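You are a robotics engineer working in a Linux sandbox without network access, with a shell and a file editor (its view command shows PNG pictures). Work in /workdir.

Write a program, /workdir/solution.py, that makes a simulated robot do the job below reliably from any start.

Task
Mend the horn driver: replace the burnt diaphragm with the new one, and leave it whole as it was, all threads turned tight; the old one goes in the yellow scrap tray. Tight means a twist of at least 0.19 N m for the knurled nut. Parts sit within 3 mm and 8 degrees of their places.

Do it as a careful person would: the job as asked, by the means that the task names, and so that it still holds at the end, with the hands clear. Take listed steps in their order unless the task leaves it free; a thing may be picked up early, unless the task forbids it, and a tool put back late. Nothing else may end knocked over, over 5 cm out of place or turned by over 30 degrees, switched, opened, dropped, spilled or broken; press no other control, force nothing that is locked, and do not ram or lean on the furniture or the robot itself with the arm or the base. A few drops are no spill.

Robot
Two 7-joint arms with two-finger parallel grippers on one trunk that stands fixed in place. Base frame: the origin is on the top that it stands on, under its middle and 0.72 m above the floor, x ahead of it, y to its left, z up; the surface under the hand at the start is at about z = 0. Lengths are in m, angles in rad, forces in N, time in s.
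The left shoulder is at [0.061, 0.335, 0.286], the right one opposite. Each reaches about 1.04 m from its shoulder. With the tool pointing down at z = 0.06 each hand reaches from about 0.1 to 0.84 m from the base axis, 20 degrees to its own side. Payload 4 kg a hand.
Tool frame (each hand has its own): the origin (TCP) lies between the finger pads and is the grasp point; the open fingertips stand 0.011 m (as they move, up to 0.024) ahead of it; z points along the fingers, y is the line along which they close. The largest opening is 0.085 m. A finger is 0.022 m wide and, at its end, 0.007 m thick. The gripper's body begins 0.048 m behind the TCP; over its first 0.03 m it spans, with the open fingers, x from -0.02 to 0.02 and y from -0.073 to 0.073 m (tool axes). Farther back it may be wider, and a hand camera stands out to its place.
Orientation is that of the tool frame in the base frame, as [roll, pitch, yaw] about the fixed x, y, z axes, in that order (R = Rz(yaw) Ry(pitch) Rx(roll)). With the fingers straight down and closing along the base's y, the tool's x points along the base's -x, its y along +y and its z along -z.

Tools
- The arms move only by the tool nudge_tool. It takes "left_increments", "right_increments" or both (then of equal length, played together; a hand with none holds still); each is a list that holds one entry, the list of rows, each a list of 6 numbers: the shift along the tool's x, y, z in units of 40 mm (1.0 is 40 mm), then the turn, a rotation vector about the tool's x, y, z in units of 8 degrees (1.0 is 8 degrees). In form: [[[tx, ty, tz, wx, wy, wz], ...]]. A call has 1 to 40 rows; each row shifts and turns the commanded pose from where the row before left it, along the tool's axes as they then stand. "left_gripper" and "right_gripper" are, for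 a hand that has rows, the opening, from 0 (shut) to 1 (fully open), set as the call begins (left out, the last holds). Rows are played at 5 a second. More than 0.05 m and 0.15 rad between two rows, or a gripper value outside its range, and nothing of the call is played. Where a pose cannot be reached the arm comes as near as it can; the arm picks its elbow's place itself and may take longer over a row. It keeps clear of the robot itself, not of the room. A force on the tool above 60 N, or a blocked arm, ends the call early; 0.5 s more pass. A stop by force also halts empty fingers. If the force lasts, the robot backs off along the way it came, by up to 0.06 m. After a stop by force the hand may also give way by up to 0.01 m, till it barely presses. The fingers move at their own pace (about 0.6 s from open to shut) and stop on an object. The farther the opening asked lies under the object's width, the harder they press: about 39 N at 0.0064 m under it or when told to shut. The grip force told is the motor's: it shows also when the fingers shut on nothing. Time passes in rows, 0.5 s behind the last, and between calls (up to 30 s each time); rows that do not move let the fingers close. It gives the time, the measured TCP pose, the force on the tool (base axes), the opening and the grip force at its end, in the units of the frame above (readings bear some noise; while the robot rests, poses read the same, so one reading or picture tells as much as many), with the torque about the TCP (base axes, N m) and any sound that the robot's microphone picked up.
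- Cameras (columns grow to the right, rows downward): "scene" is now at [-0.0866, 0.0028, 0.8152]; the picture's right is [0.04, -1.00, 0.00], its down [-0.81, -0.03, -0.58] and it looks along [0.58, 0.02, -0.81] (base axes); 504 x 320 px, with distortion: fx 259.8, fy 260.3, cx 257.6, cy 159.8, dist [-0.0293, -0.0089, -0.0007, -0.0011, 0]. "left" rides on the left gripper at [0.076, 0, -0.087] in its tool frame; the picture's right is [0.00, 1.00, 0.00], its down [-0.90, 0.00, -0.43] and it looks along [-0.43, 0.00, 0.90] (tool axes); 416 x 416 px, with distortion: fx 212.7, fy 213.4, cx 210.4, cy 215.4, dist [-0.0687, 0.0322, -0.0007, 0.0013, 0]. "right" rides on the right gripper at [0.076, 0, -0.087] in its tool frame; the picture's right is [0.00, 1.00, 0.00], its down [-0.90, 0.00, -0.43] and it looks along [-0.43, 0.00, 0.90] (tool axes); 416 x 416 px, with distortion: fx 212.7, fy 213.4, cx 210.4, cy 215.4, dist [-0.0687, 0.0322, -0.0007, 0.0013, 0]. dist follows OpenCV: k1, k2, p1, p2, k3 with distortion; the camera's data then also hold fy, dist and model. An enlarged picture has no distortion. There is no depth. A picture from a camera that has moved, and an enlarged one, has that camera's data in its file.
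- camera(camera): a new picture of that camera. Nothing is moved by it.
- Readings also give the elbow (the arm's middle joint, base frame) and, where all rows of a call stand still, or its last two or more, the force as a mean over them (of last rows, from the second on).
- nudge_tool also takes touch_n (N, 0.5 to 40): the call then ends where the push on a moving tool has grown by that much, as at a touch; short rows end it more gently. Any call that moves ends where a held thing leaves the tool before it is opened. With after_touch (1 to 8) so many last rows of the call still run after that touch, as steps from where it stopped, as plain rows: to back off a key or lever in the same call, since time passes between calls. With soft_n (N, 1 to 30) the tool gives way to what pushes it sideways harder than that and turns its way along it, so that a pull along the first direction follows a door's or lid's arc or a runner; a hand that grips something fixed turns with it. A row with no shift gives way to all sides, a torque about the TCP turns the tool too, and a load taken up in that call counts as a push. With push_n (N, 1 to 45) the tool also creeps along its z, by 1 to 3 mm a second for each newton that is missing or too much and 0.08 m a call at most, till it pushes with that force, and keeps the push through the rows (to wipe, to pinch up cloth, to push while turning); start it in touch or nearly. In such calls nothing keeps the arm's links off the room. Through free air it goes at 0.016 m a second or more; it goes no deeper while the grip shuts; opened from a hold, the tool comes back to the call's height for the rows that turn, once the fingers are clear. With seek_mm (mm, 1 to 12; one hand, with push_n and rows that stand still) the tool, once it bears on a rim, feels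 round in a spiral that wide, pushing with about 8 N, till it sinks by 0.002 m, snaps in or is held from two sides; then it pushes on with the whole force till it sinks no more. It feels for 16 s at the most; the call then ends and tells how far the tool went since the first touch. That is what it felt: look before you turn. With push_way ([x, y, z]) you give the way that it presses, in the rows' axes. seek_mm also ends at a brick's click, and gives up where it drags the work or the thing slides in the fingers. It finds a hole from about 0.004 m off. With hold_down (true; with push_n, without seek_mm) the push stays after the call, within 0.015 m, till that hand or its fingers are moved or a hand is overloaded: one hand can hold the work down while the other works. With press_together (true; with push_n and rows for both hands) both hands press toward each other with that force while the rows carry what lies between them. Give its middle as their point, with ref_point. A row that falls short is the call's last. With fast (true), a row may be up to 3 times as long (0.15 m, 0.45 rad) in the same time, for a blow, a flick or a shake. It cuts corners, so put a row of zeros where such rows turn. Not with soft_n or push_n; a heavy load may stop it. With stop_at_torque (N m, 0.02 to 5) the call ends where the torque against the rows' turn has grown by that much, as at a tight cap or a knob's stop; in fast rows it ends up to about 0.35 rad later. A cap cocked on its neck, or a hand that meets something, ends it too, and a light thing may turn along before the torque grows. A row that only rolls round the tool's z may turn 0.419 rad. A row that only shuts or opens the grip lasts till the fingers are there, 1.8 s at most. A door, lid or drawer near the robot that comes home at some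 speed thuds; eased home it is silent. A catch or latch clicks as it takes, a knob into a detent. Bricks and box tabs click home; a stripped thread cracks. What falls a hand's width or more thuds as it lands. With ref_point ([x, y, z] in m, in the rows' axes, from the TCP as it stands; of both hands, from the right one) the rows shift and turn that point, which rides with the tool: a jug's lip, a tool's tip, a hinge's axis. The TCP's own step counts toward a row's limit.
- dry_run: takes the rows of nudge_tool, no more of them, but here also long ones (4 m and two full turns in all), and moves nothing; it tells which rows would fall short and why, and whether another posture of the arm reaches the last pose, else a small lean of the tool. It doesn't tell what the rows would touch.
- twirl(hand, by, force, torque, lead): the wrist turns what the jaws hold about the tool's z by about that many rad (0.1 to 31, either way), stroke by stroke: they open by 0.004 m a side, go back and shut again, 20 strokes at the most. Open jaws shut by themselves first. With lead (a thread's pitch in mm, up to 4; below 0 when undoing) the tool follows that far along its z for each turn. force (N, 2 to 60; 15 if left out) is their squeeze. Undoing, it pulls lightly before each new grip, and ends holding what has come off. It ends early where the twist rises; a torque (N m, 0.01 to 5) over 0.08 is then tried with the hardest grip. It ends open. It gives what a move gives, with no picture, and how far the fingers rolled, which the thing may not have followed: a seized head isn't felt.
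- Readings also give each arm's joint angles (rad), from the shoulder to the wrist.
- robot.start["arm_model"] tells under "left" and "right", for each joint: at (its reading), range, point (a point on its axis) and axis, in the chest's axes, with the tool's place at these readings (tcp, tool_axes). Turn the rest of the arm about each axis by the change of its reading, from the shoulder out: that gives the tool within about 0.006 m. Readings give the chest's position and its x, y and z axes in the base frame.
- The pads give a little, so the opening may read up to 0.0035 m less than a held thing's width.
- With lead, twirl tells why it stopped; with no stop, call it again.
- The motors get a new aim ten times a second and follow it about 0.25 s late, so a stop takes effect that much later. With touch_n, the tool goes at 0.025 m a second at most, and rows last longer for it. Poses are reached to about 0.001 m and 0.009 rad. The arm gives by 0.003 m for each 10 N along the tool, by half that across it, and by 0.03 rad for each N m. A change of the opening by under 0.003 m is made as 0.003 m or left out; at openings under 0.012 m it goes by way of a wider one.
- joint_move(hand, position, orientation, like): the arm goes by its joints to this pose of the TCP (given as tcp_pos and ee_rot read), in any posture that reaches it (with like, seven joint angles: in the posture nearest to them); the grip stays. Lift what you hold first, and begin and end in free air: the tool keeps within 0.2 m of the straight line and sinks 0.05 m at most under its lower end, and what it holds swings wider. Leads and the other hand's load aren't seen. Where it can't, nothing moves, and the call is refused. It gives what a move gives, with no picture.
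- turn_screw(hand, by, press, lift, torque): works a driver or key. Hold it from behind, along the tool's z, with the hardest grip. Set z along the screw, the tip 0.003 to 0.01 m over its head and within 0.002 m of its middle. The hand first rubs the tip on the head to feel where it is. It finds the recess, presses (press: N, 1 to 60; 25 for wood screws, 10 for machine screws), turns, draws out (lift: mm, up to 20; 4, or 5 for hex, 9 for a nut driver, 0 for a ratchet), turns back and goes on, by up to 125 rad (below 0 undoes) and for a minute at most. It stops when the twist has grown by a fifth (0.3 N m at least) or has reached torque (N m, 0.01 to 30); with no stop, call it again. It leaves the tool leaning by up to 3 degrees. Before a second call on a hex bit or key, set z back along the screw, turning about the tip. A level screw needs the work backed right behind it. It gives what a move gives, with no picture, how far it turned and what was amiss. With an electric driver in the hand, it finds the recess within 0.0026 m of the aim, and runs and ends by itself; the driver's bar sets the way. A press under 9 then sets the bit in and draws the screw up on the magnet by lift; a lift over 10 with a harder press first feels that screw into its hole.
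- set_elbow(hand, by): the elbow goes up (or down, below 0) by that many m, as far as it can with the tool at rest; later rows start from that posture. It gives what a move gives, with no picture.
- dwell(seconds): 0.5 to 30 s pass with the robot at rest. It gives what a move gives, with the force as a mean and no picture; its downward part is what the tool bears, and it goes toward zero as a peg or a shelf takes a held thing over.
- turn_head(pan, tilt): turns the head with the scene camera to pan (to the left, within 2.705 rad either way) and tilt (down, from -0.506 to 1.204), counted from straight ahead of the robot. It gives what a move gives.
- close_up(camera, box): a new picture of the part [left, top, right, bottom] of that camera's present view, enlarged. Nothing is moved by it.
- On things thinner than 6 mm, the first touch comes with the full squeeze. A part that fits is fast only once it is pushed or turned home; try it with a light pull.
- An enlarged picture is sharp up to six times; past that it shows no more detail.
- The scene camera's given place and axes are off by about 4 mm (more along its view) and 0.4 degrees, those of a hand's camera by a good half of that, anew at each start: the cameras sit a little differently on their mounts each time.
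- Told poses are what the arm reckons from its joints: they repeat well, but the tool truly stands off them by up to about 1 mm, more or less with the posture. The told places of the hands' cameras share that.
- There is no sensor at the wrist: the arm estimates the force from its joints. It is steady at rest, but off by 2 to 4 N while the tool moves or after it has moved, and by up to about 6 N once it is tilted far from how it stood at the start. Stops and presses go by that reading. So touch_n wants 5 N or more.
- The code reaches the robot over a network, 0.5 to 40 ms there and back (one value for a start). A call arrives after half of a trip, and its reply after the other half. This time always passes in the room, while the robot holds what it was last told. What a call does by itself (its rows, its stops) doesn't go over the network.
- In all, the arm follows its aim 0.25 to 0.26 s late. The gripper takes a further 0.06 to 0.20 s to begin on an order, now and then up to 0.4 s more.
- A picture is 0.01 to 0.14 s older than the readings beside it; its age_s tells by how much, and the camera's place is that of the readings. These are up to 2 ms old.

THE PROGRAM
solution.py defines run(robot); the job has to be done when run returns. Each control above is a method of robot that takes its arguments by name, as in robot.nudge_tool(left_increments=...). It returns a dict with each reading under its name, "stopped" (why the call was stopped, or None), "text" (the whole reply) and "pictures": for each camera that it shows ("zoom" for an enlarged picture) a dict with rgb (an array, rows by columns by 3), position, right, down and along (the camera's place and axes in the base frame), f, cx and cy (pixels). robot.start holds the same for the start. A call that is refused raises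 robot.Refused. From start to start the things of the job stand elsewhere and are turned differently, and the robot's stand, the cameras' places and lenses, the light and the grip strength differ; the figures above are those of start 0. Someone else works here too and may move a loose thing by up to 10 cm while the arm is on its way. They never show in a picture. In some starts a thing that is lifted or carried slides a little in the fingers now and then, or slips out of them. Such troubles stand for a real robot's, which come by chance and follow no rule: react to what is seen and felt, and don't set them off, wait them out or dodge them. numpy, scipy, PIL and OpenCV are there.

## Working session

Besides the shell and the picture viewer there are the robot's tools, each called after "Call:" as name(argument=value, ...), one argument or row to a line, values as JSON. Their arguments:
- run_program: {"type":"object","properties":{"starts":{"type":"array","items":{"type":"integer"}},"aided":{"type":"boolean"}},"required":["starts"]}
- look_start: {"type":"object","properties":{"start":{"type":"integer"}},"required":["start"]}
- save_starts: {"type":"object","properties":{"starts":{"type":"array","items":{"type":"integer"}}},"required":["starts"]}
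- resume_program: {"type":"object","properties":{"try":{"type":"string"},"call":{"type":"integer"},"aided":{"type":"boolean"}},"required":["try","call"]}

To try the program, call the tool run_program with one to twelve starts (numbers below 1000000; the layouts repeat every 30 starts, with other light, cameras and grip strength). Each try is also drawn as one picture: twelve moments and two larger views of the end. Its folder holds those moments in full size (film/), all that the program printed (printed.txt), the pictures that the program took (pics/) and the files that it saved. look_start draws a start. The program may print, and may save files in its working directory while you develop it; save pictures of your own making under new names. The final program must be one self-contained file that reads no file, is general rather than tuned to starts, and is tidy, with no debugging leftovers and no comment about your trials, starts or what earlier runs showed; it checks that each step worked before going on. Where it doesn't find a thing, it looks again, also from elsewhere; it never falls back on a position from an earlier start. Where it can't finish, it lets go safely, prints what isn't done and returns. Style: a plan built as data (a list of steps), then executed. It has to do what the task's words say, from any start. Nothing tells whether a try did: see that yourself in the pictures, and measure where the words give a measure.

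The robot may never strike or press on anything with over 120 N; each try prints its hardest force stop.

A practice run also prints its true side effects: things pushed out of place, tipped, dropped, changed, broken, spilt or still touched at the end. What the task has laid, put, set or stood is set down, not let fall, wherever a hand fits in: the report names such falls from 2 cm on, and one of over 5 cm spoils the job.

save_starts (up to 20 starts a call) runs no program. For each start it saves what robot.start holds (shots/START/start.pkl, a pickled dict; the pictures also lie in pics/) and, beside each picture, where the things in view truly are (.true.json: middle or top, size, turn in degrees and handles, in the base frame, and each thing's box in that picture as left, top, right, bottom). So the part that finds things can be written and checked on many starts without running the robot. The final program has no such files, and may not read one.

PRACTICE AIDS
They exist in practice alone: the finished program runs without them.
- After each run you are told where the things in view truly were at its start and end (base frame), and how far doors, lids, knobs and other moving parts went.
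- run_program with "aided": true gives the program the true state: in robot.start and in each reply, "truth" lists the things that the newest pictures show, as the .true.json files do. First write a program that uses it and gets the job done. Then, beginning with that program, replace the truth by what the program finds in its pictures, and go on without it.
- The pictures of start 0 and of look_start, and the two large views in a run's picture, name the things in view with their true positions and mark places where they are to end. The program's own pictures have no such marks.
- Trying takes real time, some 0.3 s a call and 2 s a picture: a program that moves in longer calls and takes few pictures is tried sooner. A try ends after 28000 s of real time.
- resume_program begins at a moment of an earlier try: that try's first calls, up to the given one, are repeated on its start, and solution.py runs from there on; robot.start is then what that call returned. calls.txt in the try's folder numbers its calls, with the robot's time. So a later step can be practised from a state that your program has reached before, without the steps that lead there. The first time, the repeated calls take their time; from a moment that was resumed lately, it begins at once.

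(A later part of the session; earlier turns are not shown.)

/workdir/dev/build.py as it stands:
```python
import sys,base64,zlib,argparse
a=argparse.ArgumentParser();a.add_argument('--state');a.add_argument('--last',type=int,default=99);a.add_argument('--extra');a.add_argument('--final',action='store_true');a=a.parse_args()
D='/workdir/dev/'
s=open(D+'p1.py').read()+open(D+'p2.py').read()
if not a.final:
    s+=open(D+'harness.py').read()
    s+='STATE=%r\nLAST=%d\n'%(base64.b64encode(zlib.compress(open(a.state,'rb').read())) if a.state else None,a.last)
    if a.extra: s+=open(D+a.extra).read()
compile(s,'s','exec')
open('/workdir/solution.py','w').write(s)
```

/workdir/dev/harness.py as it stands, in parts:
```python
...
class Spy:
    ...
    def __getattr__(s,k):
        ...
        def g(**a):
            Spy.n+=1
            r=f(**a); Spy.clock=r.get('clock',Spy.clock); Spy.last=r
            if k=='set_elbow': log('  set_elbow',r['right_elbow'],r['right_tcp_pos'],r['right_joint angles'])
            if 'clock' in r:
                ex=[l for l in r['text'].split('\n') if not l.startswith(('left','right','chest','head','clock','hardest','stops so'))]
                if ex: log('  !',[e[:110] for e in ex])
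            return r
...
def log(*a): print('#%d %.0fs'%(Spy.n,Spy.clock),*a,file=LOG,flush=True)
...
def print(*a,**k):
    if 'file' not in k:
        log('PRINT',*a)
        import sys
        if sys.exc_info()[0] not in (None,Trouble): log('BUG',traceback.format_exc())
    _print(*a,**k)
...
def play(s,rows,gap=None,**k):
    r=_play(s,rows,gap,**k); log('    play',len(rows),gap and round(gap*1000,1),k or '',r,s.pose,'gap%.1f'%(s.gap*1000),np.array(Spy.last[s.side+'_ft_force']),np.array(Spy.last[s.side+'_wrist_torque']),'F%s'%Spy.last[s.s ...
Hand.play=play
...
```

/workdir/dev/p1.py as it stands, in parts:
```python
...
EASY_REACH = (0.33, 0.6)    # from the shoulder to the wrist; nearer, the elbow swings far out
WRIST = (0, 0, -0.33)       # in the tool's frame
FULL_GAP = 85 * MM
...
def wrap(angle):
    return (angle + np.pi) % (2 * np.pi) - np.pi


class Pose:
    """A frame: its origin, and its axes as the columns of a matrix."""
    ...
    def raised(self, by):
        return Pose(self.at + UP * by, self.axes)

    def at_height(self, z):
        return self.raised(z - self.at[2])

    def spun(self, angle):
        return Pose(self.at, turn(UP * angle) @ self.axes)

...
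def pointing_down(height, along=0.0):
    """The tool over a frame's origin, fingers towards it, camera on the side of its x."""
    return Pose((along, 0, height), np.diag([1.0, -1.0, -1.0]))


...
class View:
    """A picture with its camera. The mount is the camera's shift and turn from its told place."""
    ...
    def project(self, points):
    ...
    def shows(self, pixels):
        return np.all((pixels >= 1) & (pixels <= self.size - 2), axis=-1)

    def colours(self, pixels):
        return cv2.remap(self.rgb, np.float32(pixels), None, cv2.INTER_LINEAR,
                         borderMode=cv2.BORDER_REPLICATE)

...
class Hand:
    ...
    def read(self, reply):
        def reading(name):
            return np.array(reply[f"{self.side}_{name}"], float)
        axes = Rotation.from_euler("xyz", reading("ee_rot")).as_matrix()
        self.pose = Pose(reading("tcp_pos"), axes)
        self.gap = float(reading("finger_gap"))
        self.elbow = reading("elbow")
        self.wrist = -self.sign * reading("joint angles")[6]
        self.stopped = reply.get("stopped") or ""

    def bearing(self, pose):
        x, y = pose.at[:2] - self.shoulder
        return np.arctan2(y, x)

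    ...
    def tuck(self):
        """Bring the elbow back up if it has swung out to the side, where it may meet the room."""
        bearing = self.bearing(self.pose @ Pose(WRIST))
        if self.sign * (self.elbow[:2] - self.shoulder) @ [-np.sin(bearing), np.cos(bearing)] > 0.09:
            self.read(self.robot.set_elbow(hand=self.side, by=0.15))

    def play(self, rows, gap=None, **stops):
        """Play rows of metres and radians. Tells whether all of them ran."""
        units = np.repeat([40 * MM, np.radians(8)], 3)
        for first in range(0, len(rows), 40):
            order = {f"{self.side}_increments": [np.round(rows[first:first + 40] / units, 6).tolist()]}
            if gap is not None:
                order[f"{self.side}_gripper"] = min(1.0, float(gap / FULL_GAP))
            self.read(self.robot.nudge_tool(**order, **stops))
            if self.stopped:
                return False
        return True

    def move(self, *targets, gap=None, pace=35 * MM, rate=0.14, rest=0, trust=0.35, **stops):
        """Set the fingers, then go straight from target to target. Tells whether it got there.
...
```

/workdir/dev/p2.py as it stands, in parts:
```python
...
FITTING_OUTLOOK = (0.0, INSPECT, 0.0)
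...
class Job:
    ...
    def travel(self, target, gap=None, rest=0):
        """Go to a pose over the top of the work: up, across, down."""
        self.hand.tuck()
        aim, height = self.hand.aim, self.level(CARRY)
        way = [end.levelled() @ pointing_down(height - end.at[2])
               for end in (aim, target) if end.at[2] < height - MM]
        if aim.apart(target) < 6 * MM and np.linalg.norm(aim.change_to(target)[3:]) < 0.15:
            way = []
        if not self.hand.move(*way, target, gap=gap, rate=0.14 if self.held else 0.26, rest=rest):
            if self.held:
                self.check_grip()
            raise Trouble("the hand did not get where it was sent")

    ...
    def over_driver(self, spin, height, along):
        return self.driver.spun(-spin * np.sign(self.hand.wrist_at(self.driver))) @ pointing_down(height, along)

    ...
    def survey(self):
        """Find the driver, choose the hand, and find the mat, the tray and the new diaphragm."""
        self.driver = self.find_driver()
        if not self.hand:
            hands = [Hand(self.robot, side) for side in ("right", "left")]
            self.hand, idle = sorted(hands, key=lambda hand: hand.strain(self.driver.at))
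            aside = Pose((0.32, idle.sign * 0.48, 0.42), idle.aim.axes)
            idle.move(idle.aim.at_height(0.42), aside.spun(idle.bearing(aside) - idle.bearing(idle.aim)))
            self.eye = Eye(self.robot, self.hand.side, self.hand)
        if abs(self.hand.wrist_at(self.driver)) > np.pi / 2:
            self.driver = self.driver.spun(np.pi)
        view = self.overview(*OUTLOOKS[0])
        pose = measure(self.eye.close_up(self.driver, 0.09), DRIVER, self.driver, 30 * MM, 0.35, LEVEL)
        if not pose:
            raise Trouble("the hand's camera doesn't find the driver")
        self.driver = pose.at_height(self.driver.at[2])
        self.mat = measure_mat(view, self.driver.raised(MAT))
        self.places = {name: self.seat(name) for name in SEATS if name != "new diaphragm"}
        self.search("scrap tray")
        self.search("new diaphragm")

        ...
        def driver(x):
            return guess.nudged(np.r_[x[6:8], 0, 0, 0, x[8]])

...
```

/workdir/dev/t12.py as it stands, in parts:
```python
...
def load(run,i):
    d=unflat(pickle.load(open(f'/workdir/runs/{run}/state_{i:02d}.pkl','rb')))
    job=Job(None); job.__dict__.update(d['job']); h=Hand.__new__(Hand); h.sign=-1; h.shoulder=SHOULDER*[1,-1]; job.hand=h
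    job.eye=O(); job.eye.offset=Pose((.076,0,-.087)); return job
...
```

Call:
save_starts(
  starts=[52001,52102,52203,52304,52405,52506,52607,52708,52809,52910,53011,53112,53213,53314,53415,53516,53617,53718,53819,53920],
)

```text
shots/52001: start.pkl, pics/000_scene.true.json, pics/000_right.true.json, pics/000_left.true.json
shots/52102: start.pkl, pics/000_scene.true.json, pics/000_right.true.json, pics/000_left.true.json
shots/52203: start.pkl, pics/000_scene.true.json, pics/000_right.true.json, pics/000_left.true.json
shots/52304: start.pkl, pics/000_scene.true.json, pics/000_right.true.json, pics/000_left.true.json
shots/52405: start.pkl, pics/000_scene.true.json, pics/000_right.true.json, pics/000_left.true.json
shots/52506: start.pkl, pics/000_scene.true.json, pics/000_right.true.json, pics/000_left.true.json
shots/52607: start.pkl, pics/000_scene.true.json, pics/000_right.true.json, pics/000_left.true.json
shots/52708: start.pkl, pics/000_scene.true.json, pics/000_right.true.json, pics/000_left.true.json
shots/52809: start.pkl, pics/000_scene.true.json, pics/000_right.true.json, pics/000_left.true.json
shots/52910: start.pkl, pics/000_scene.true.json, pics/000_right.true.json, pics/000_left.true.json
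shots/53011: start.pkl, pics/000_scene.true.json, pics/000_right.true.json, pics/000_left.true.json
shots/53112: start.pkl, pics/000_scene.true.json, pics/000_right.true.json, pics/000_left.true.json
shots/53213: start.pkl, pics/000_scene.true.json, pics/000_right.true.json, pics/000_left.true.json
shots/53314: start.pkl, pics/000_scene.true.json, pics/000_right.true.json, pics/000_left.true.json
shots/53415: start.pkl, pics/000_scene.true.json, pics/000_right.true.json, pics/000_left.true.json
shots/53516: start.pkl, pics/000_scene.true.json, pics/000_right.true.json, pics/000_left.true.json
shots/53617: start.pkl, pics/000_scene.true.json, pics/000_right.true.json, pics/000_left.true.json
shots/53718: start.pkl, pics/000_scene.true.json, pics/000_right.true.json, pics/000_left.true.json
shots/53819: start.pkl, pics/000_scene.true.json, pics/000_right.true.json, pics/000_left.true.json
shots/53920: start.pkl, pics/000_scene.true.json, pics/000_right.true.json, pics/000_left.true.json
```

```bash
cd /workdir; cat > js.py <<'EOF'
import pickle,glob,numpy as np
np.set_printoptions(precision=2,suppress=True,linewidth=200)
A={'right':[], 'left':[]}
for f in sorted(glob.glob('shots/*/start.pkl')):
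    d=pickle.load(open(f,'rb'))
    for s in A: A[s].append(np.r_[d[s+'_joint angles'],d[s+'_tcp_pos'],d[s+'_ee_rot'][2],int(f.split('/')[1])])
for s in A:
    a=np.array(A[s]); print(s,len(a)); print(a.min(0)[:-1]); print(np.median(a,0)[:-1]); print(a.max(0)[:-1])
    for r in a:
        if r[1]<0 or abs(r[0])>1.6 or abs(r[4])>1.5: print('  ',int(r[-1]),r[:-1])
m=d['arm_model']['right']
print(m if not isinstance(m,dict) else {k:(v if k!='joints' else [(j['range'],j['axis'],j['at']) for j in v]) for k,v in m.items()})
EOF
python3 js.py; grep -h "set_elbow" runs/02[1-6]*/log.txt | python3 -c "
import sys,re,numpy as np
a=np.array([eval(re.findall(r'\[[^\]]*\]',l)[2]) for l in sys.stdin]); print(len(a),a.min(0),a.max(0)); print(a[a[:,1]<0][:12])"
```

```text
right 70
[-0.81 -0.48 -1.53  1.4   0.05  1.29  2.33  0.35 -0.29  0.28 -3.14]
[-0.51  0.38 -1.18  1.52  0.4   1.48  2.48  0.42 -0.23  0.34  3.14]
[ 2.17  0.68  1.37  1.76  0.68  1.65  2.62  0.51 -0.13  0.38  3.14]
   26 [ 2.11 -0.46  1.33  1.62  0.45  1.63  2.37  0.38 -0.26  0.38  3.14]
   34326 [ 2.17 -0.48  1.37  1.64  0.47  1.6   2.33  0.39 -0.25  0.36  3.14]
left 70
[-0.48  0.12 -1.2   1.38  0.05  1.25  2.34  0.35  0.08  0.27 -3.14]
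[ 0.04  0.32 -0.54  1.5   0.17  1.42  2.47  0.43  0.14  0.33  3.14]
[ 0.45  0.57 -0.27  1.66  0.53  1.54  2.66  0.5   0.24  0.38  3.14]
{'at': [-0.69604, 0.56426, -1.32418, 1.56765, 0.5503, 1.44129, 2.47749], 'range': [[-3.05433, 3.05433], [-2.19911, 2.19911], [-3.05433, 3.05433], [0.03491, 2.53073], [-3.05433, 3.05433], [-2.04204, 2.04204], [-3.05433, 3.05433]], 'point': [[0.06, -0.33, -0.1283], [0.0566, -0.3341, 0.0], [0.1388, -0.4112, 0.1778], [0.2221, -0.4788, 0.3589], [0.382, -0.3469, 0.3355], [0.4647, -0.2821, 0.322], [0.4647, -0.2818, 0.1545]], 'axis': [[0.0, 0.0, 1.0], [0.6412, 0.7674, 0.0], [-0.4104, 0.3429, -0.845], [-0.4723, 0.7127, 0.5187], [-0.7814, -0.6108, 0.1279], [-0.6159, 0.7878, 0.0001], [-0.001, -0.0009, 1.0]], 'slides': [False, False, False, False, False, False, False], 'tcp': [0.4648, -0.2817, 0.0125], 'tool_axes': [[-1.0, 0.0005, -0.001], [0.0005, 1.0, 0.0009], [0.001, 0.0009, -1.0]]}
51 [-0.482  0.232 -0.925  1.073 -0.579  0.635 -0.058] [1.007 0.976 0.019 2.073 0.339 1.552 2.953]
[]
```

```bash
cd /workdir; python3 - <<'EOF'
import json,glob,pickle,numpy as np,collections
L=collections.defaultdict(list)
for f in glob.glob('shots/*/pics/000_scene.true.json'):
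    n=int(f.split('/')[1]); t=json.load(open(f)); t=t if isinstance(t,list) else t.get('things',t)
    d=[x for x in t if x['name']=='diaphragm']
    s=pickle.load(open(f'shots/{n}/start.pkl','rb'))
    L[n%30].append((n,d and d[0]['centre'][:2],round(s['right_joint angles'][0],1)))
runs=collections.defaultdict(list)
for f in sorted(glob.glob('runs/*/calls.txt')):
    if len(open(f).readlines())>400: runs[int(f.split('start')[1].split('/')[0])%30].append(f[5:8])
for k in sorted(L): print(k,sorted(L[k]),runs[k])
EOF
```

```text
0 [(0, [0.374, -0.027], -0.3), (50910, [0.374, -0.027], -0.6)] ['023', '027']
1 [(1, [0.427, 0.106], -0.7), (53011, [0.427, 0.106], -0.7)] ['017', '027']
2 [(2, [0.391, 0.073], -0.5), (50102, [0.391, 0.073], -0.7)] ['025']
3 [(3, [0.46, 0.069], -0.6), (51213, [0.46, 0.069], -0.3), (52203, [0.46, 0.069], -0.6)] ['017', '027']
4 [(4, [0.227, 0.13], -0.7), (53314, [0.227, 0.13], -0.3)] ['012', '013', '014', '015', '016', '023', '026', '027']
5 [(5, [0.401, -0.016], -0.8), (50405, [0.401, -0.016], -0.4)] ['025']
6 [(6, [0.398, -0.119], -0.5), (34326, [0.398, -0.119], 2.2), (51516, [0.398, -0.119], -0.7), (52506, [0.398, -0.119], -0.6)] ['017']
7 [(7, [0.344, 0.068], -0.3), (53617, [0.344, 0.068], -0.8)] ['017', '027']
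8 [(8, [0.482, 0.056], -0.8), (50708, [0.482, 0.056], -0.7)] ['017', '027']
9 [(9, [0.322, -0.053], -0.7), (51819, [0.322, -0.053], -0.4), (52809, [0.322, -0.053], -0.7)] ['025']
10 [(10, [0.326, -0.04], -0.7), (53920, [0.326, -0.04], -0.4)] ['025']
11 [(11, [0.224, 0.16], -0.4), (51011, [0.224, 0.16], -0.4), (52001, [0.224, 0.16], 0.2)] ['025']
12 [(12, [0.355, -0.005], -0.3), (53112, [0.355, -0.005], -0.7)] ['011', '025']
13 [(13, [0.265, 0.168], -0.3), (50203, [0.265, 0.168], -0.7)] ['017', '023', '024', '027']
14 [(14, [0.474, 0.102], -0.8), (51314, [0.474, 0.102], -0.5), (52304, [0.474, 0.102], -0.5)] ['017', '027']
15 [(15, [0.241, 0.159], -0.4), (53415, [0.241, 0.159], -0.3)] ['025']
16 [(16, [0.487, 0.073], -0.2), (50506, [0.487, 0.073], -0.8)] ['017', '027']
17 [(17, [0.361, -0.087], -0.6), (51617, [0.361, -0.087], -0.6), (52607, [0.361, -0.087], -0.5)] ['026']
18 [(18, [0.356, 0.087], -0.6), (53718, [0.356, 0.087], -0.4)] ['025']
19 [(19, [0.401, 0.013], -0.5), (50809, [0.401, 0.013], -0.8)] ['025']
20 [(20, [0.358, 0.013], -0.2), (52910, [0.358, 0.013], -0.7)] ['025']
21 [(21, [0.464, 0.091], -0.3), (50001, [0.464, 0.091], -0.4)] ['025']
22 [(22, [0.402, 0.069], -0.7), (51112, [0.402, 0.069], -0.6), (52102, [0.402, 0.069], -0.5)] ['027']
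23 [(23, [0.373, -0.079], -0.3), (53213, [0.373, -0.079], -0.4)] ['027']
24 [(24, [0.414, 0.126], -0.6), (50304, [0.414, 0.126], -0.4)] ['017', '022', '023']
25 [(25, [0.422, 0.095], -0.7), (51415, [0.422, 0.095], -0.7), (52405, [0.422, 0.095], -0.5)] ['023', '026']
26 [(26, [0.362, -0.056], 2.1), (53516, [0.362, -0.056], -0.4)] []
27 [(27, [0.339, 0.082], -0.7), (50607, [0.339, 0.082], -0.5)] []
28 [(28, [0.487, 0.065], -0.4), (51718, [0.487, 0.065], -0.6), (52708, [0.487, 0.065], -0.6)] ['017']
29 [(29, [0.248, 0.152], -0.1), (53819, [0.248, 0.152], -0.6)] ['021', '022', '023']
```

```bash
cd /workdir/dev; python3 - <<'EOF'
def sub(s,a,b):
    assert s.count(a)==1,(s.count(a),a)
    return s.replace(a,b)
s=open('p1.py').read()
s=sub(s,'''WRIST = (0, 0, -0.33) ''','''FREE_AIR = 0.42             # a height over the table at which a hand swings clear of the work
WRIST = (0, 0, -0.33) ''')
s=sub(s,'''        self.wrist = -self.sign * reading("joint angles")[6]
''','''        self.joints = reading("joint angles")
        self.wrist = -self.sign * self.joints[6]
''')
s=sub(s,'''    def play(self, rows, gap=None, **stops):
''','''    def unwind(self):
        """Swap a shoulder that is turned back to front for its mirror image, before it meets its stop."""
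        if self.joints[1] < 0 and abs(self.joints[0]) > np.pi / 2:
            near = Pose((*self.shoulder, FREE_AIR)).spun(self.bearing(self.aim))((EASY_REACH[0], 0, 0))
            self.move(self.aim.at_height(FREE_AIR), Pose(near, self.aim.axes))
            self.tuck()
            mirrored = wrap(self.joints * [1, -1, 1, 1, 1, 1, 1] + [np.pi, 0, np.pi, 0, 0, 0, 0])
            self.read(self.robot.joint_move(
                hand=self.side, position=self.pose.at.tolist(), like=mirrored.tolist(),
                orientation=Rotation.from_matrix(self.pose.axes).as_euler("xyz").tolist()))
            self.aim = self.pose

    def play(self, rows, gap=None, **stops):
''')
open('p1.py','w').write(s)
s=open('p2.py').read()
s=sub(s,'''        self.hand.tuck()
''','''        self.hand.unwind()
        self.hand.tuck()
''')
s=sub(s,'''idle.sign * 0.48, 0.42)''','''idle.sign * 0.48, FREE_AIR)''')
s=sub(s,'''idle.aim.at_height(0.42)''','''idle.aim.at_height(FREE_AIR)''')
open('p2.py','w').write(s)
s=open('harness.py').read()
s=sub(s,"if k=='set_elbow': log('  set_elbow',","if k in ('set_elbow','joint_move'): log('  '+k,")
s=sub(s,"'q7 %.2f'%s.wrist,","'q7 %.2f'%s.wrist,'J',s.joints[:6],")
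open('harness.py','w').write(s)
EOF
cat > x7.py <<'EOF'
def extra(job,robot):
    h=job.hand
    for x,y,z,spin in ((0,0,.05,0),(.12,.1,.05,0),(-.15,.1,.05,1.5),(-.15,-.03,.05,-1.5),(.15,-.03,.05,2.5)):
        log('TEST',x,y,spin)
        try:
            near=Pose((*h.shoulder,FREE_AIR)).spun(0.4)((0.36,0,0))
            h.move(h.aim.at_height(FREE_AIR),Pose(near,h.aim.axes))
            m=wrap(h.joints*[1,-1,1,1,1,1,1]+[np.pi,0,np.pi,0,0,0,0])
            h.read(robot.joint_move(hand=h.side,position=h.pose.at.tolist(),like=m.tolist(),orientation=Rotation.from_matrix(h.pose.axes).as_euler('xyz').tolist())); h.aim=h.pose
            t=job.driver@Pose((x,y,0)).spun(spin)@pointing_down(z)
            h.move(t.raised(.15),t)
            log('now travel')
            job.travel(job.over_driver(*FITTING_OUTLOOK))
            job.travel(t)
        except Exception as e: log('EXC',repr(e)[:300])
EOF
python3 build.py --last 2 --extra x7.py
```

```text
(no output)
```

Call:
run_program(
  starts=[34326,26,53819],
  aided=true,
)

```text
start 34326: the program ran to its end; ended at 99 s after 56 calls; force stops 0; side effects: none; picture: runs/031_start34326/film.png
truly, at the start (base frame, m): diaphragm middle [0.398, -0.119, 0.019], turned 92.0 degrees; fibre spacer middle [0.515, -0.07, 0.064], turned 0.0 degrees; driver cover middle [0.515, -0.07, 0.081], turned 0.0 degrees; knurled nut middle [0.472, -0.07, 0.083], turned 0.0 degrees; knurled nut middle [0.558, -0.07, 0.083], turned 0.0 degrees; burnt diaphragm middle [0.515, -0.07, 0.059], turned 0.0 degrees; yellow scrap tray top [0.64, 0.038, 0.016], turned 0.0 degrees; driver leaflet middle [0.545, 0.277, 0.133], turned 1.0 degrees; driver magnet middle [0.515, -0.07, 0.051], turned 0.0 degrees; driver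 job board middle [0.515, -0.04, 0.006], turned 0.0 degrees; scrap tray middle [0.64, 0.038, 0.024], turned 0.0 degrees; teal t-shirt middle [0.138, 0.163, 0.026], its own corners (two of the hem, then the upper outer ends) [[0.19, 0.269, 0.002], [0.095, 0.174, 0.002], [0.126, 0.171, 0.006], [0.227, 0.206, 0.001]], the middle of its top edge [0.123, 0.096, 0.004], 22% lying open
truly, at the end (base frame, m): diaphragm middle [0.398, -0.119, 0.019], turned 92.0 degrees; fibre spacer middle [0.515, -0.07, 0.064], turned 0.0 degrees; driver cover middle [0.515, -0.07, 0.081], turned 0.0 degrees; knurled nut middle [0.472, -0.07, 0.083], turned 0.0 degrees; knurled nut middle [0.558, -0.07, 0.083], turned 0.0 degrees; burnt diaphragm middle [0.515, -0.07, 0.059], turned 0.0 degrees; yellow scrap tray top [0.64, 0.038, 0.016], turned 0.0 degrees; scrap tray middle [0.64, 0.038, 0.024], turned 0.0 degrees; driver magnet middle [0.515, -0.07, 0.051], turned 0.0 degrees; driver job board middle [0.515, -0.04, 0.006], turned 0.0 degrees; driver leaflet middle [0.545, 0.277, 0.133], turned 1.0 degrees; yellow duster middle [0.911, 0.101, 0.017], its own corners [[1.005, 0.102, 0.001], [0.9, 0.087, 0.001], [0.815, 0.168, 0.001], [0.992, 0.166, 0.001]], 30% lying open
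finished; real 102

start 26: the program ran to its end; ended at 140 s after 63 calls; force stops 0; side effects: none; picture: runs/031_start26/film.png
truly, at the start (base frame, m): diaphragm middle [0.362, -0.056, 0.019], turned 71.0 degrees; fibre spacer middle [0.515, -0.07, 0.064], turned 0.0 degrees; driver cover middle [0.515, -0.07, 0.081], turned 0.0 degrees; knurled nut middle [0.472, -0.07, 0.083], turned 0.0 degrees; knurled nut middle [0.558, -0.07, 0.083], turned 0.0 degrees; burnt diaphragm middle [0.515, -0.07, 0.059], turned 0.0 degrees; yellow scrap tray top [0.64, 0.038, 0.016], turned 0.0 degrees; driver leaflet middle [0.543, 0.281, 0.133], turned 0.0 degrees; driver magnet middle [0.515, -0.07, 0.051], turned 0.0 degrees; driver job board middle [0.515, -0.04, 0.006], turned 0.0 degrees; scrap tray middle [0.64, 0.038, 0.024], turned 0.0 degrees; teal t-shirt middle [0.138, 0.163, 0.026], its own corners (two of the hem, then the upper outer ends) [[0.19, 0.269, 0.002], [0.095, 0.174, 0.002], [0.126, 0.171, 0.006], [0.227, 0.206, 0.001]], the middle of its top edge [0.123, 0.096, 0.004], 22% lying open
truly, at the end (base frame, m): diaphragm middle [0.362, -0.056, 0.019], turned 71.0 degrees; fibre spacer middle [0.515, -0.07, 0.064], turned 0.0 degrees; driver cover middle [0.515, -0.07, 0.081], turned 0.0 degrees; knurled nut middle [0.472, -0.07, 0.083], turned 0.0 degrees; knurled nut middle [0.558, -0.07, 0.083], turned 0.0 degrees; burnt diaphragm middle [0.515, -0.07, 0.059], turned 0.0 degrees; yellow scrap tray top [0.64, 0.038, 0.016], turned 0.0 degrees; driver magnet middle [0.515, -0.07, 0.051], turned 0.0 degrees; scrap tray middle [0.64, 0.038, 0.024], turned 0.0 degrees; driver job board middle [0.515, -0.04, 0.006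], turned 0.0 degrees; yellow duster middle [0.911, 0.101, 0.017], its own corners [[1.005, 0.102, 0.001], [0.9, 0.087, 0.001], [0.815, 0.168, 0.001], [0.992, 0.166, 0.001]], 30% lying open
finished; real 154

start 53819: the program ran to its end; ended at 180 s after 60 calls; force stops 0; side effects: none; picture: runs/031_start53819/film.png
truly, at the start (base frame, m): diaphragm middle [0.248, 0.152, 0.019], turned -109.0 degrees; fibre spacer middle [0.23, -0.015, 0.064], turned -90.0 degrees; driver cover middle [0.23, -0.015, 0.081], turned -90.0 degrees; knurled nut middle [0.23, 0.028, 0.083], turned -90.0 degrees; knurled nut middle [0.23, -0.058, 0.083], turned -90.0 degrees; burnt diaphragm middle [0.23, -0.015, 0.059], turned -90.0 degrees; yellow scrap tray top [0.338, -0.14, 0.016], turned -90.0 degrees; scrap tray middle [0.338, -0.14, 0.024], turned -90.0 degrees; driver leaflet middle [0.571, -0.031, 0.133], turned -94.0 degrees; driver magnet middle [0.23, -0.015, 0.051], turned -90.0 degrees; yellow duster middle [0.401, -0.411, 0.017], its own corners [[0.402, -0.505, 0.001], [0.387, -0.399, 0.001], [0.468, -0.315, 0.001], [0.467, -0.492, 0.001]], 30% lying open; driver job board middle [0.26, -0.015, 0.006], turned -90.0 degrees; teal t-shirt middle [0.462, 0.362, 0.026], its own corners (two of the hem, then the upper outer ends) [[0.568, 0.31, 0.002], [0.474, 0.405, 0.002], [0.471, 0.374, 0.006], [0.506, 0.273, 0.001]], the middle of its top edge [0.396, 0.377, 0.004], 22% lying open
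truly, at the end (base frame, m): diaphragm middle [0.248, 0.152, 0.019], turned -109.0 degrees; fibre spacer middle [0.23, -0.015, 0.064], turned -90.0 degrees; driver cover middle [0.23, -0.015, 0.081], turned -90.0 degrees; knurled nut middle [0.23, 0.028, 0.083], turned -90.0 degrees; knurled nut middle [0.23, -0.058, 0.083], turned -90.0 degrees; burnt diaphragm middle [0.23, -0.015, 0.059], turned -90.0 degrees; yellow scrap tray top [0.338, -0.14, 0.016], turned -90.0 degrees; driver magnet middle [0.23, -0.015, 0.051], turned -90.0 degrees; driver job board middle [0.26, -0.015, 0.006], turned -90.0 degrees; scrap tray middle [0.338, -0.14, 0.024], turned -90.0 degrees; teal t-shirt middle [0.462, 0.362, 0.026], its own corners (two of the hem, then the upper outer ends) [[0.568, 0.31, 0.002], [0.474, 0.405, 0.002], [0.471, 0.374, 0.006], [0.506, 0.273, 0.001]], the middle of its top edge [0.396, 0.377, 0.004], 22% lying open; driver leaflet middle [0.571, -0.031, 0.133], turned -94.0 degrees
finished; real 179
```

```bash
cd /workdir; F='s/gap[0-9.]* \[.*F[0-9.]* / /; s/{.*}//'; grep "play\|joint_move\|set_elbow\|TEST\|EXC\|PRINT\|now" runs/029_start34326/log.txt | sed "$F" | cut -c1-190 | sed -n '1,7p;16,50p'; for s in 26 53819; do echo $s; grep "joint_move\|TEST\|EXC\|PRINT" runs/029_start$s/log.txt | cut -c1-200; done
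```

```text
26
53819grep: runs/029_start34326/log.txt: No such file or directory
grep: runs/029_start26/log.txt: No such file or directory
grep: runs/029_start53819/log.txt: No such file or directory
```

```bash
cd /workdir; F='s/gap[0-9.]* \[.*F[0-9.]* / /; s/{.*}//'; grep "play\|joint_move\|set_elbow\|TEST\|EXC\|PRINT\|now" runs/031_start34326/log.txt | sed "$F" | cut -c1-260 | sed -n '1,7p;18,40p'; for s in 26 53819; do echo $s; grep "joint_move\|TEST\|EXC\|PRINT" runs/031_start$s/log.txt | cut -c1-200; done
```

```text
#13 8s     play 15 None  True (319.9 480.4 419.8 y-122.5 t0.0,-0.1)   q7 -2.67 J [-0.64 -0.03 -0.1   1.52 -0.01  1.65] [0.05 0.33 0.71]
#15 9s     play 3 None  True (380.5 -250.0 420.4 y-180.0 t0.1,0.1)   q7 2.37 J [ 2.15 -0.44  1.31  1.49  0.44  1.76] [ 0.16 -0.47  0.67]
#16 11s   set_elbow [0.0868, -0.364, 0.7048] [0.3801, -0.2509, 0.4202] [1.97, -0.115, 1.614, 1.487, 0.113, 1.648, 2.794]
#17 20s   joint_move [0.1258, -0.433, 0.6889] [0.3804, -0.2513, 0.4199] [-0.904, 0.309, -1.541, 1.431, 0.307, 1.693, 2.55]
#18 21s   set_elbow [0.089, -0.367, 0.7041] [0.38, -0.2508, 0.42] [-0.719, 0.122, -1.084, 1.435, 0.103, 1.649, 2.793]
#19 24s     play 10 85.0  True (517.9 -67.3 329.9 y90.1 t0.3,-0.2)   q7 1.08 J [ 0.56  0.53  0.09  1.07 -0.04  1.54] [ 0.24 -0.22  0.65]
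#22 25s     play 3 85.0  True (516.1 -66.8 330.5 y89.9 t0.0,-0.2)   q7 1.07 J [ 0.56  0.53  0.08  1.07 -0.04  1.54] [ 0.24 -0.22  0.65]
#38 46s TEST 0 0 0
#39 50s     play 16 None  True (391.8 -194.9 420.8 y0.1 t-0.0,0.2)   q7 -0.30 J [ 0.91  0.11  0.62  1.4  -0.07  1.66] [ 0.1 -0.3  0.7]
#40 58s   joint_move [0.0851, -0.2619, 0.701] [0.3914, -0.1945, 0.4207] [-2.145, -0.157, -2.325, 1.367, -0.113, 1.663, -0.194]
#41 61s     play 12 None  True (514.5 -69.2 139.1 y-0.2 t-0.2,0.1)   q7 -0.10 J [-2.29 -0.74 -2.48  1.46 -0.48  1.11] [ 0.24 -0.1   0.59]
#41 61s now travel
#42 65s     play 15 None  True (346.7 -169.3 420.8 y-0.2 t-0.1,0.2)   q7 -0.38 J [-1.99 -0.07 -2.37  1.44 -0.05  1.65] [ 0.06 -0.29  0.71]
#43 74s   joint_move [0.073, -0.3201, 0.706] [0.3469, -0.1688, 0.4208] [1.066, 0.028, 0.588, 1.471, -0.019, 1.649, -0.48]
#44 76s     play 11 None  True (517.1 -70.3 118.9 y-0.2 t-0.1,0.2)   q7 -0.17 J [ 0.84  0.74  0.56  1.51 -0.44  1.02] [ 0.26 -0.12  0.6 ]
#45 77s     play 1 None  True (514.8 -69.5 139.7 y-0.2 t0.3,0.1)   q7 -0.19 J [ 0.85  0.7   0.57  1.5  -0.41  1.06] [ 0.25 -0.13  0.6 ]
#45 77s TEST 0.12 0.1 0
#46 81s     play 15 None  True (392.6 -195.7 419.7 y-0.1 t0.3,0.1)   q7 -0.30 J [ 0.94  0.1   0.65  1.41 -0.07  1.65] [ 0.09 -0.29  0.7 ]
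#47 89s   joint_move [0.085, -0.261, 0.701] [0.3926, -0.196, 0.4198] [-2.142, -0.159, -2.313, 1.368, -0.117, 1.66, -0.192]
#48 92s     play 16 None  True (623.2 19.8 295.2 y-0.1 t0.0,0.1)   q7 -0.51 J [-2.61 -1.1  -2.53  0.04 -0.6   2.01] [ 0.37 -0.12  0.47]
#48 92s now travel
#49 93s     play 14 None  True (623.1 19.5 297.0 y-0.1 t0.1,0.2)   q7 -0.52 J [-2.62 -1.1  -2.53  0.02 -0.61  2.02] [ 0.38 -0.13  0.47]
#50 93s EXC Refused('it found no way there; nothing moved')
#50 93s TEST -0.15 0.1 1.5
#51 94s     play 13 None  True (622.9 19.2 298.0 y-0.1 t0.1,0.2)   q7 -0.52 J [-2.62 -1.1  -2.53  0.02 -0.61  2.02] [ 0.38 -0.13  0.47]
#52 94s EXC Refused('it found no way there; nothing moved')
#52 94s TEST -0.15 -0.03 -1.5
#53 94s     play 13 None  True (622.2 19.0 299.2 y-0.1 t0.1,0.2)   q7 -0.52 J [-2.62 -1.1  -2.53  0.02 -0.61  2.02] [ 0.38 -0.13  0.47]
#54 94s EXC Refused('it found no way there; nothing moved')
#54 94s TEST 0.15 -0.03 2.5
26
#17 20s   joint_move [0.1239, -0.4339, 0.6891] [0.3808, -0.257, 0.42] [-0.927, 0.309, -1.552, 1.435, 0.312, 1.693, 2.56]
#38 48s TEST 0 0 0
#40 60s   joint_move [0.085, -0.2622, 0.7011] [0.3928, -0.1945, 0.4198] [-2.147, -0.159, -2.318, 1.368, -0.122, 1.66, -0.192]
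#43 76s   joint_move [0.072, -0.3242, 0.706] [0.3456, -0.1699, 0.4197] [0.949, 0.023, 0.461, 1.478, -0.012, 1.642, -0.501]
#45 79s TEST 0.12 0.1 0
#47 91s   joint_move [0.0889, -0.272, 0.702] [0.3931, -0.1958, 0.4201] [-2.299, -0.14, -2.517, 1.368, -0.077, 1.658, -0.232]
#50 95s EXC Refused('it found no way there; nothing moved')
#50 95s TEST -0.15 0.1 1.5
#52 96s EXC Refused('it found no way there; nothing moved')
#52 96s TEST -0.15 -0.03 -1.5
#54 109s   joint_move [0.3819, -0.1379, 0.4759] [0.6239, 0.0173, 0.2998] [0.553, 1.098, 0.267, 0.031, -0.267, 2.007, -0.552]
#58 119s TEST 0.15 -0.03 2.5
#60 130s   joint_move [0.08, -0.215, 0.6898] [0.3914, -0.1957, 0.4194] [-1.861, -0.264, -1.857, 1.363, -0.258, 1.698, -1.545]
#63 140s EXC Refused('it found no way there; nothing moved')
#63 140s PRINT finished; real 154
53819
#29 36s TEST 0 0 0
#31 49s   joint_move [0.092, -0.28, 0.7029] [0.3935, -0.1955, 0.421] [-2.443, -0.127, -2.683, 1.367, -0.063, 1.662, 1.323]
#34 63s   joint_move [0.0679, -0.3188, 0.7061] [0.2162, -0.0434, 0.4197] [1.326, 0.024, 0.271, 1.473, -0.009, 1.644, 0.508]
#36 66s TEST 0.12 0.1 0
#38 79s   joint_move [0.086, -0.263, 0.701] [0.3925, -0.1949, 0.4195] [-2.168, -0.157, -2.351, 1.367, -0.108, 1.662, 1.37]
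#42 96s   joint_move [0.068, -0.322, 0.7059] [0.2152, -0.0444, 0.4201] [1.354, 0.019, 0.293, 1.478, -0.005, 1.642, 0.501]
#43 98s TEST -0.15 0.1 1.5
#45 112s   joint_move [0.085, -0.2618, 0.7009] [0.3926, -0.1948, 0.4201] [-2.149, -0.159, -2.327, 1.365, -0.113, 1.662, 1.377]
#48 119s TEST -0.15 -0.03 -1.5
#50 132s   joint_move [0.089, -0.2639, 0.7011] [0.3937, -0.1957, 0.4193] [1.279, 0.157, 1.114, 1.407, -0.157, 1.667, 2.878]
#53 142s TEST 0.15 -0.03 2.5
#55 155s   joint_move [0.0801, -0.2361, 0.6958] [0.3917, -0.1946, 0.4205] [-1.934, -0.215, -2.014, 1.361, -0.195, 1.681, -0.044]
#58 174s   joint_move [0.0688, -0.3201, 0.706] [0.1899, -0.0312, 0.4194] [1.248, 0.028, 0.096, 1.471, -0.003, 1.644, 2.911]
#60 180s PRINT finished; real 179
```

Call:
save_starts(
  starts=[600,601,602,603,604,605,606,607,608,609,610,611,612,613,614,615,616,617,618,619],
)

```text
shots/600: start.pkl, pics/000_scene.true.json, pics/000_right.true.json, pics/000_left.true.json
shots/601: start.pkl, pics/000_scene.true.json, pics/000_right.true.json, pics/000_left.true.json
shots/602: start.pkl, pics/000_scene.true.json, pics/000_right.true.json, pics/000_left.true.json
shots/603: start.pkl, pics/000_scene.true.json, pics/000_right.true.json, pics/000_left.true.json
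shots/604: start.pkl, pics/000_scene.true.json, pics/000_right.true.json, pics/000_left.true.json
shots/605: start.pkl, pics/000_scene.true.json, pics/000_right.true.json, pics/000_left.true.json
shots/606: start.pkl, pics/000_scene.true.json, pics/000_right.true.json, pics/000_left.true.json
shots/607: start.pkl, pics/000_scene.true.json, pics/000_right.true.json, pics/000_left.true.json
shots/608: start.pkl, pics/000_scene.true.json, pics/000_right.true.json, pics/000_left.true.json
shots/609: start.pkl, pics/000_scene.true.json, pics/000_right.true.json, pics/000_left.true.json
shots/610: start.pkl, pics/000_scene.true.json, pics/000_right.true.json, pics/000_left.true.json
shots/611: start.pkl, pics/000_scene.true.json, pics/000_right.true.json, pics/000_left.true.json
shots/612: start.pkl, pics/000_scene.true.json, pics/000_right.true.json, pics/000_left.true.json
shots/613: start.pkl, pics/000_scene.true.json, pics/000_right.true.json, pics/000_left.true.json
shots/614: start.pkl, pics/000_scene.true.json, pics/000_right.true.json, pics/000_left.true.json
shots/615: start.pkl, pics/000_scene.true.json, pics/000_right.true.json, pics/000_left.true.json
shots/616: start.pkl, pics/000_scene.true.json, pics/000_right.true.json, pics/000_left.true.json
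shots/617: start.pkl, pics/000_scene.true.json, pics/000_right.true.json, pics/000_left.true.json
shots/618: start.pkl, pics/000_scene.true.json, pics/000_right.true.json, pics/000_left.true.json
shots/619: start.pkl, pics/000_scene.true.json, pics/000_right.true.json, pics/000_left.true.json
```

Call:
save_starts(
  starts=[620,621,622,623,624,625,626,627,628,629,630,631,632,633,634,635,636,637,638,639],
)

```text
shots/620: start.pkl, pics/000_scene.true.json, pics/000_right.true.json, pics/000_left.true.json
shots/621: start.pkl, pics/000_scene.true.json, pics/000_right.true.json, pics/000_left.true.json
shots/622: start.pkl, pics/000_scene.true.json, pics/000_right.true.json, pics/000_left.true.json
shots/623: start.pkl, pics/000_scene.true.json, pics/000_right.true.json, pics/000_left.true.json
shots/624: start.pkl, pics/000_scene.true.json, pics/000_right.true.json, pics/000_left.true.json
shots/625: start.pkl, pics/000_scene.true.json, pics/000_right.true.json, pics/000_left.true.json
shots/626: start.pkl, pics/000_scene.true.json, pics/000_right.true.json, pics/000_left.true.json
shots/627: start.pkl, pics/000_scene.true.json, pics/000_right.true.json, pics/000_left.true.json
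shots/628: start.pkl, pics/000_scene.true.json, pics/000_right.true.json, pics/000_left.true.json
shots/629: start.pkl, pics/000_scene.true.json, pics/000_right.true.json, pics/000_left.true.json
shots/630: start.pkl, pics/000_scene.true.json, pics/000_right.true.json, pics/000_left.true.json
shots/631: start.pkl, pics/000_scene.true.json, pics/000_right.true.json, pics/000_left.true.json
shots/632: start.pkl, pics/000_scene.true.json, pics/000_right.true.json, pics/000_left.true.json
shots/633: start.pkl, pics/000_scene.true.json, pics/000_right.true.json, pics/000_left.true.json
shots/634: start.pkl, pics/000_scene.true.json, pics/000_right.true.json, pics/000_left.true.json
shots/635: start.pkl, pics/000_scene.true.json, pics/000_right.true.json, pics/000_left.true.json
shots/636: start.pkl, pics/000_scene.true.json, pics/000_right.true.json, pics/000_left.true.json
shots/637: start.pkl, pics/000_scene.true.json, pics/000_right.true.json, pics/000_left.true.json
shots/638: start.pkl, pics/000_scene.true.json, pics/000_right.true.json, pics/000_left.true.json
shots/639: start.pkl, pics/000_scene.true.json, pics/000_right.true.json, pics/000_left.true.json
```

Call:
save_starts(
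  starts=[640,641,642,643,644,645,646,647,648,649,650,651,652,653,654,655,656,657,658,659],
)

```text
shots/640: start.pkl, pics/000_scene.true.json, pics/000_right.true.json, pics/000_left.true.json
shots/641: start.pkl, pics/000_scene.true.json, pics/000_right.true.json, pics/000_left.true.json
shots/642: start.pkl, pics/000_scene.true.json, pics/000_right.true.json, pics/000_left.true.json
shots/643: start.pkl, pics/000_scene.true.json, pics/000_right.true.json, pics/000_left.true.json
shots/644: start.pkl, pics/000_scene.true.json, pics/000_right.true.json, pics/000_left.true.json
shots/645: start.pkl, pics/000_scene.true.json, pics/000_right.true.json, pics/000_left.true.json
shots/646: start.pkl, pics/000_scene.true.json, pics/000_right.true.json, pics/000_left.true.json
shots/647: start.pkl, pics/000_scene.true.json, pics/000_right.true.json, pics/000_left.true.json
shots/648: start.pkl, pics/000_scene.true.json, pics/000_right.true.json, pics/000_left.true.json
shots/649: start.pkl, pics/000_scene.true.json, pics/000_right.true.json, pics/000_left.true.json
shots/650: start.pkl, pics/000_scene.true.json, pics/000_right.true.json, pics/000_left.true.json
shots/651: start.pkl, pics/000_scene.true.json, pics/000_right.true.json, pics/000_left.true.json
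shots/652: start.pkl, pics/000_scene.true.json, pics/000_right.true.json, pics/000_left.true.json
shots/653: start.pkl, pics/000_scene.true.json, pics/000_right.true.json, pics/000_left.true.json
shots/654: start.pkl, pics/000_scene.true.json, pics/000_right.true.json, pics/000_left.true.json
shots/655: start.pkl, pics/000_scene.true.json, pics/000_right.true.json, pics/000_left.true.json
shots/656: start.pkl, pics/000_scene.true.json, pics/000_right.true.json, pics/000_left.true.json
shots/657: start.pkl, pics/000_scene.true.json, pics/000_right.true.json, pics/000_left.true.json
shots/658: start.pkl, pics/000_scene.true.json, pics/000_right.true.json, pics/000_left.true.json
shots/659: start.pkl, pics/000_scene.true.json, pics/000_right.true.json, pics/000_left.true.json
```

Call:
save_starts(
  starts=[660,661,662,663,664,665,666,667,668,669,670,671,672,673,674,675,676,677,678,679],
)

```text
shots/660: start.pkl, pics/000_scene.true.json, pics/000_right.true.json, pics/000_left.true.json
shots/661: start.pkl, pics/000_scene.true.json, pics/000_right.true.json, pics/000_left.true.json
shots/662: start.pkl, pics/000_scene.true.json, pics/000_right.true.json, pics/000_left.true.json
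shots/663: start.pkl, pics/000_scene.true.json, pics/000_right.true.json, pics/000_left.true.json
shots/664: start.pkl, pics/000_scene.true.json, pics/000_right.true.json, pics/000_left.true.json
shots/665: start.pkl, pics/000_scene.true.json, pics/000_right.true.json, pics/000_left.true.json
shots/666: start.pkl, pics/000_scene.true.json, pics/000_right.true.json, pics/000_left.true.json
shots/667: start.pkl, pics/000_scene.true.json, pics/000_right.true.json, pics/000_left.true.json
shots/668: start.pkl, pics/000_scene.true.json, pics/000_right.true.json, pics/000_left.true.json
shots/669: start.pkl, pics/000_scene.true.json, pics/000_right.true.json, pics/000_left.true.json
shots/670: start.pkl, pics/000_scene.true.json, pics/000_right.true.json, pics/000_left.true.json
shots/671: start.pkl, pics/000_scene.true.json, pics/000_right.true.json, pics/000_left.true.json
shots/672: start.pkl, pics/000_scene.true.json, pics/000_right.true.json, pics/000_left.true.json
shots/673: start.pkl, pics/000_scene.true.json, pics/000_right.true.json, pics/000_left.true.json
shots/674: start.pkl, pics/000_scene.true.json, pics/000_right.true.json, pics/000_left.true.json
shots/675: start.pkl, pics/000_scene.true.json, pics/000_right.true.json, pics/000_left.true.json
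shots/676: start.pkl, pics/000_scene.true.json, pics/000_right.true.json, pics/000_left.true.json
shots/677: start.pkl, pics/000_scene.true.json, pics/000_right.true.json, pics/000_left.true.json
shots/678: start.pkl, pics/000_scene.true.json, pics/000_right.true.json, pics/000_left.true.json
shots/679: start.pkl, pics/000_scene.true.json, pics/000_right.true.json, pics/000_left.true.json
```

Call:
save_starts(
  starts=[680,681,682,683,684,685,686,687,688,689,690,691,692,693,694,695,696,697,698,699],
)

```text
shots/680: start.pkl, pics/000_scene.true.json, pics/000_right.true.json, pics/000_left.true.json
shots/681: start.pkl, pics/000_scene.true.json, pics/000_right.true.json, pics/000_left.true.json
shots/682: start.pkl, pics/000_scene.true.json, pics/000_right.true.json, pics/000_left.true.json
shots/683: start.pkl, pics/000_scene.true.json, pics/000_right.true.json, pics/000_left.true.json
shots/684: start.pkl, pics/000_scene.true.json, pics/000_right.true.json, pics/000_left.true.json
shots/685: start.pkl, pics/000_scene.true.json, pics/000_right.true.json, pics/000_left.true.json
shots/686: start.pkl, pics/000_scene.true.json, pics/000_right.true.json, pics/000_left.true.json
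shots/687: start.pkl, pics/000_scene.true.json, pics/000_right.true.json, pics/000_left.true.json
shots/688: start.pkl, pics/000_scene.true.json, pics/000_right.true.json, pics/000_left.true.json
shots/689: start.pkl, pics/000_scene.true.json, pics/000_right.true.json, pics/000_left.true.json
shots/690: start.pkl, pics/000_scene.true.json, pics/000_right.true.json, pics/000_left.true.json
shots/691: start.pkl, pics/000_scene.true.json, pics/000_right.true.json, pics/000_left.true.json
shots/692: start.pkl, pics/000_scene.true.json, pics/000_right.true.json, pics/000_left.true.json
shots/693: start.pkl, pics/000_scene.true.json, pics/000_right.true.json, pics/000_left.true.json
shots/694: start.pkl, pics/000_scene.true.json, pics/000_right.true.json, pics/000_left.true.json
shots/695: start.pkl, pics/000_scene.true.json, pics/000_right.true.json, pics/000_left.true.json
shots/696: start.pkl, pics/000_scene.true.json, pics/000_right.true.json, pics/000_left.true.json
shots/697: start.pkl, pics/000_scene.true.json, pics/000_right.true.json, pics/000_left.true.json
shots/698: start.pkl, pics/000_scene.true.json, pics/000_right.true.json, pics/000_left.true.json
shots/699: start.pkl, pics/000_scene.true.json, pics/000_right.true.json, pics/000_left.true.json
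```

```bash
cd /workdir; python3 js.py | head -n -1
```

```text
right 170
[-0.83 -0.51 -1.55  1.4  -0.43  1.24 -2.81  0.35 -0.31  0.27 -3.14]
[-0.57  0.48 -1.24  1.52  0.44  1.49  2.47  0.45 -0.23  0.33  3.14]
[ 2.17  0.71  1.37  1.76  0.71  1.65  2.62  0.52 -0.13  0.38  3.14]
   26 [ 2.11 -0.46  1.33  1.62  0.45  1.63  2.37  0.38 -0.26  0.38  3.14]
   34326 [ 2.17 -0.48  1.37  1.64  0.47  1.6   2.33  0.39 -0.25  0.36  3.14]
   630 [ 2.15 -0.51  1.34  1.69  0.49  1.58  2.31  0.38 -0.25  0.35 -3.14]
   672 [ 2.14 -0.47  1.35  1.62  0.45  1.62  2.35  0.38 -0.25  0.37 -3.14]
   679 [ 2.12 -0.47  1.34  1.63  0.46  1.62  2.35  0.38 -0.25  0.37 -3.14]
left 170
[-0.48  0.04 -1.21  1.38  0.01  1.24  2.33  0.34  0.08  0.27 -3.14]
[ 0.04  0.32 -0.56  1.49  0.17  1.41  2.48  0.43  0.14  0.32  3.14]
[ 0.45  0.59 -0.27  1.68  0.55  1.59  2.66  0.51  0.24  0.38  3.14]
```

```bash
cd /workdir/dev; cat > t14.py <<'EOF'
import pickle,glob,numpy as np,cv2
from p1 import *
np.set_printoptions(precision=2,suppress=True,linewidth=200)
R=[]
for f in sorted(glob.glob('/workdir/shots/*/start.pkl')):
    d=pickle.load(open(f,'rb')); n=int(f.split('/')[3])
    q=np.array(d['right_joint angles'])
    if q[6]<0 or q[4]<0: print('odd',n,n%30,q,d['right_tcp_pos'])
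    B=n%30 in (4,11,13,15,24,25,29)
    drv=Pose((0.23,-0.015,0.012)).spun(-np.pi/2) if B else Pose((0.515,-0.07,0.012))
    v=View(d['pictures']['right'],np.zeros(6))
    pts=drv([(x,y,0) for x in np.arange(-.18,.0,.01) for y in np.arange(-.06,.12,.01)])
    px=v.project(pts); c=v.colours(px[None])[0][v.shows(px)]
    m=np.median(c,0); g=cv2.cvtColor(np.uint8(v.rgb),cv2.COLOR_RGB2GRAY).astype(np.float32)
    lap=np.abs(cv2.Laplacian(g,cv2.CV_32F)); gr=np.hypot(*np.gradient(cv2.GaussianBlur(g,(0,0),2)))
    R.append([n,m.mean(),np.log(m[0]/m[1]),np.log(m[1]/m[2]),lap[gr<1].mean(),lap[gr>10].mean()/gr[gr>10].mean(),(g>235).mean(),v.focal[0]])
R=np.array(R)
for i,k in enumerate(['bright','r/g','g/b','grain','sharp','burnt','f'],1):
    o=R[np.argsort(R[:,i])]; print(k,[(int(r[0]),round(r[i],2)) for r in o[:3]],round(np.median(R[:,i]),2),[(int(r[0]),round(r[i],2)) for r in o[-3:]])
EOF
python3 t14.py | sed 's/np.float64//g'
```

```text
odd 654 24 [ 0.94  0.44  1.2   1.67 -0.43  1.33 -2.81] [0.4672, -0.2779, 0.2757]
bright [(679, (71.63)), (52001, (80.22)), (51819, (92.14))] 141.37 [(627, (186.62)), (50304, (188.63)), (654, (191.83))]
r/g [(20, (-0.01)), (667, (0.01)), (19, (0.01))] 0.1 [(52001, (0.21)), (636, (0.21)), (631, (0.24))]
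g/b [(623, (-0.05)), (19, (-0.03)), (697, (-0.02))] 0.07 [(602, (0.16)), (613, (0.19)), (12, (0.2))]
grain [(666, (1.95)), (631, (1.98)), (52102, (2.05))] 3.49 [(51718, (5.94)), (685, (6.07)), (662, (6.3))]
sharp [(679, (0.8)), (17, (0.92)), (661, (0.94))] 1.98 [(662, (3.39)), (645, (3.39)), (52405, (3.42))]
burnt [(0, (0.0)), (1, (0.0)), (14, (0.0))] 0.0 [(658, (0.02)), (654, (0.09)), (627, (0.13))]
f [(0, (212.7)), (1, (212.7)), (10, (212.7))] 212.7 [(7, (212.7)), (8, (212.7)), (9, (212.7))]
```

```bash
cd /workdir/dev; cp p1.py p1_v5.py; cp p2.py p2_v5.py; python3 build.py
```

```text
(no output)
```

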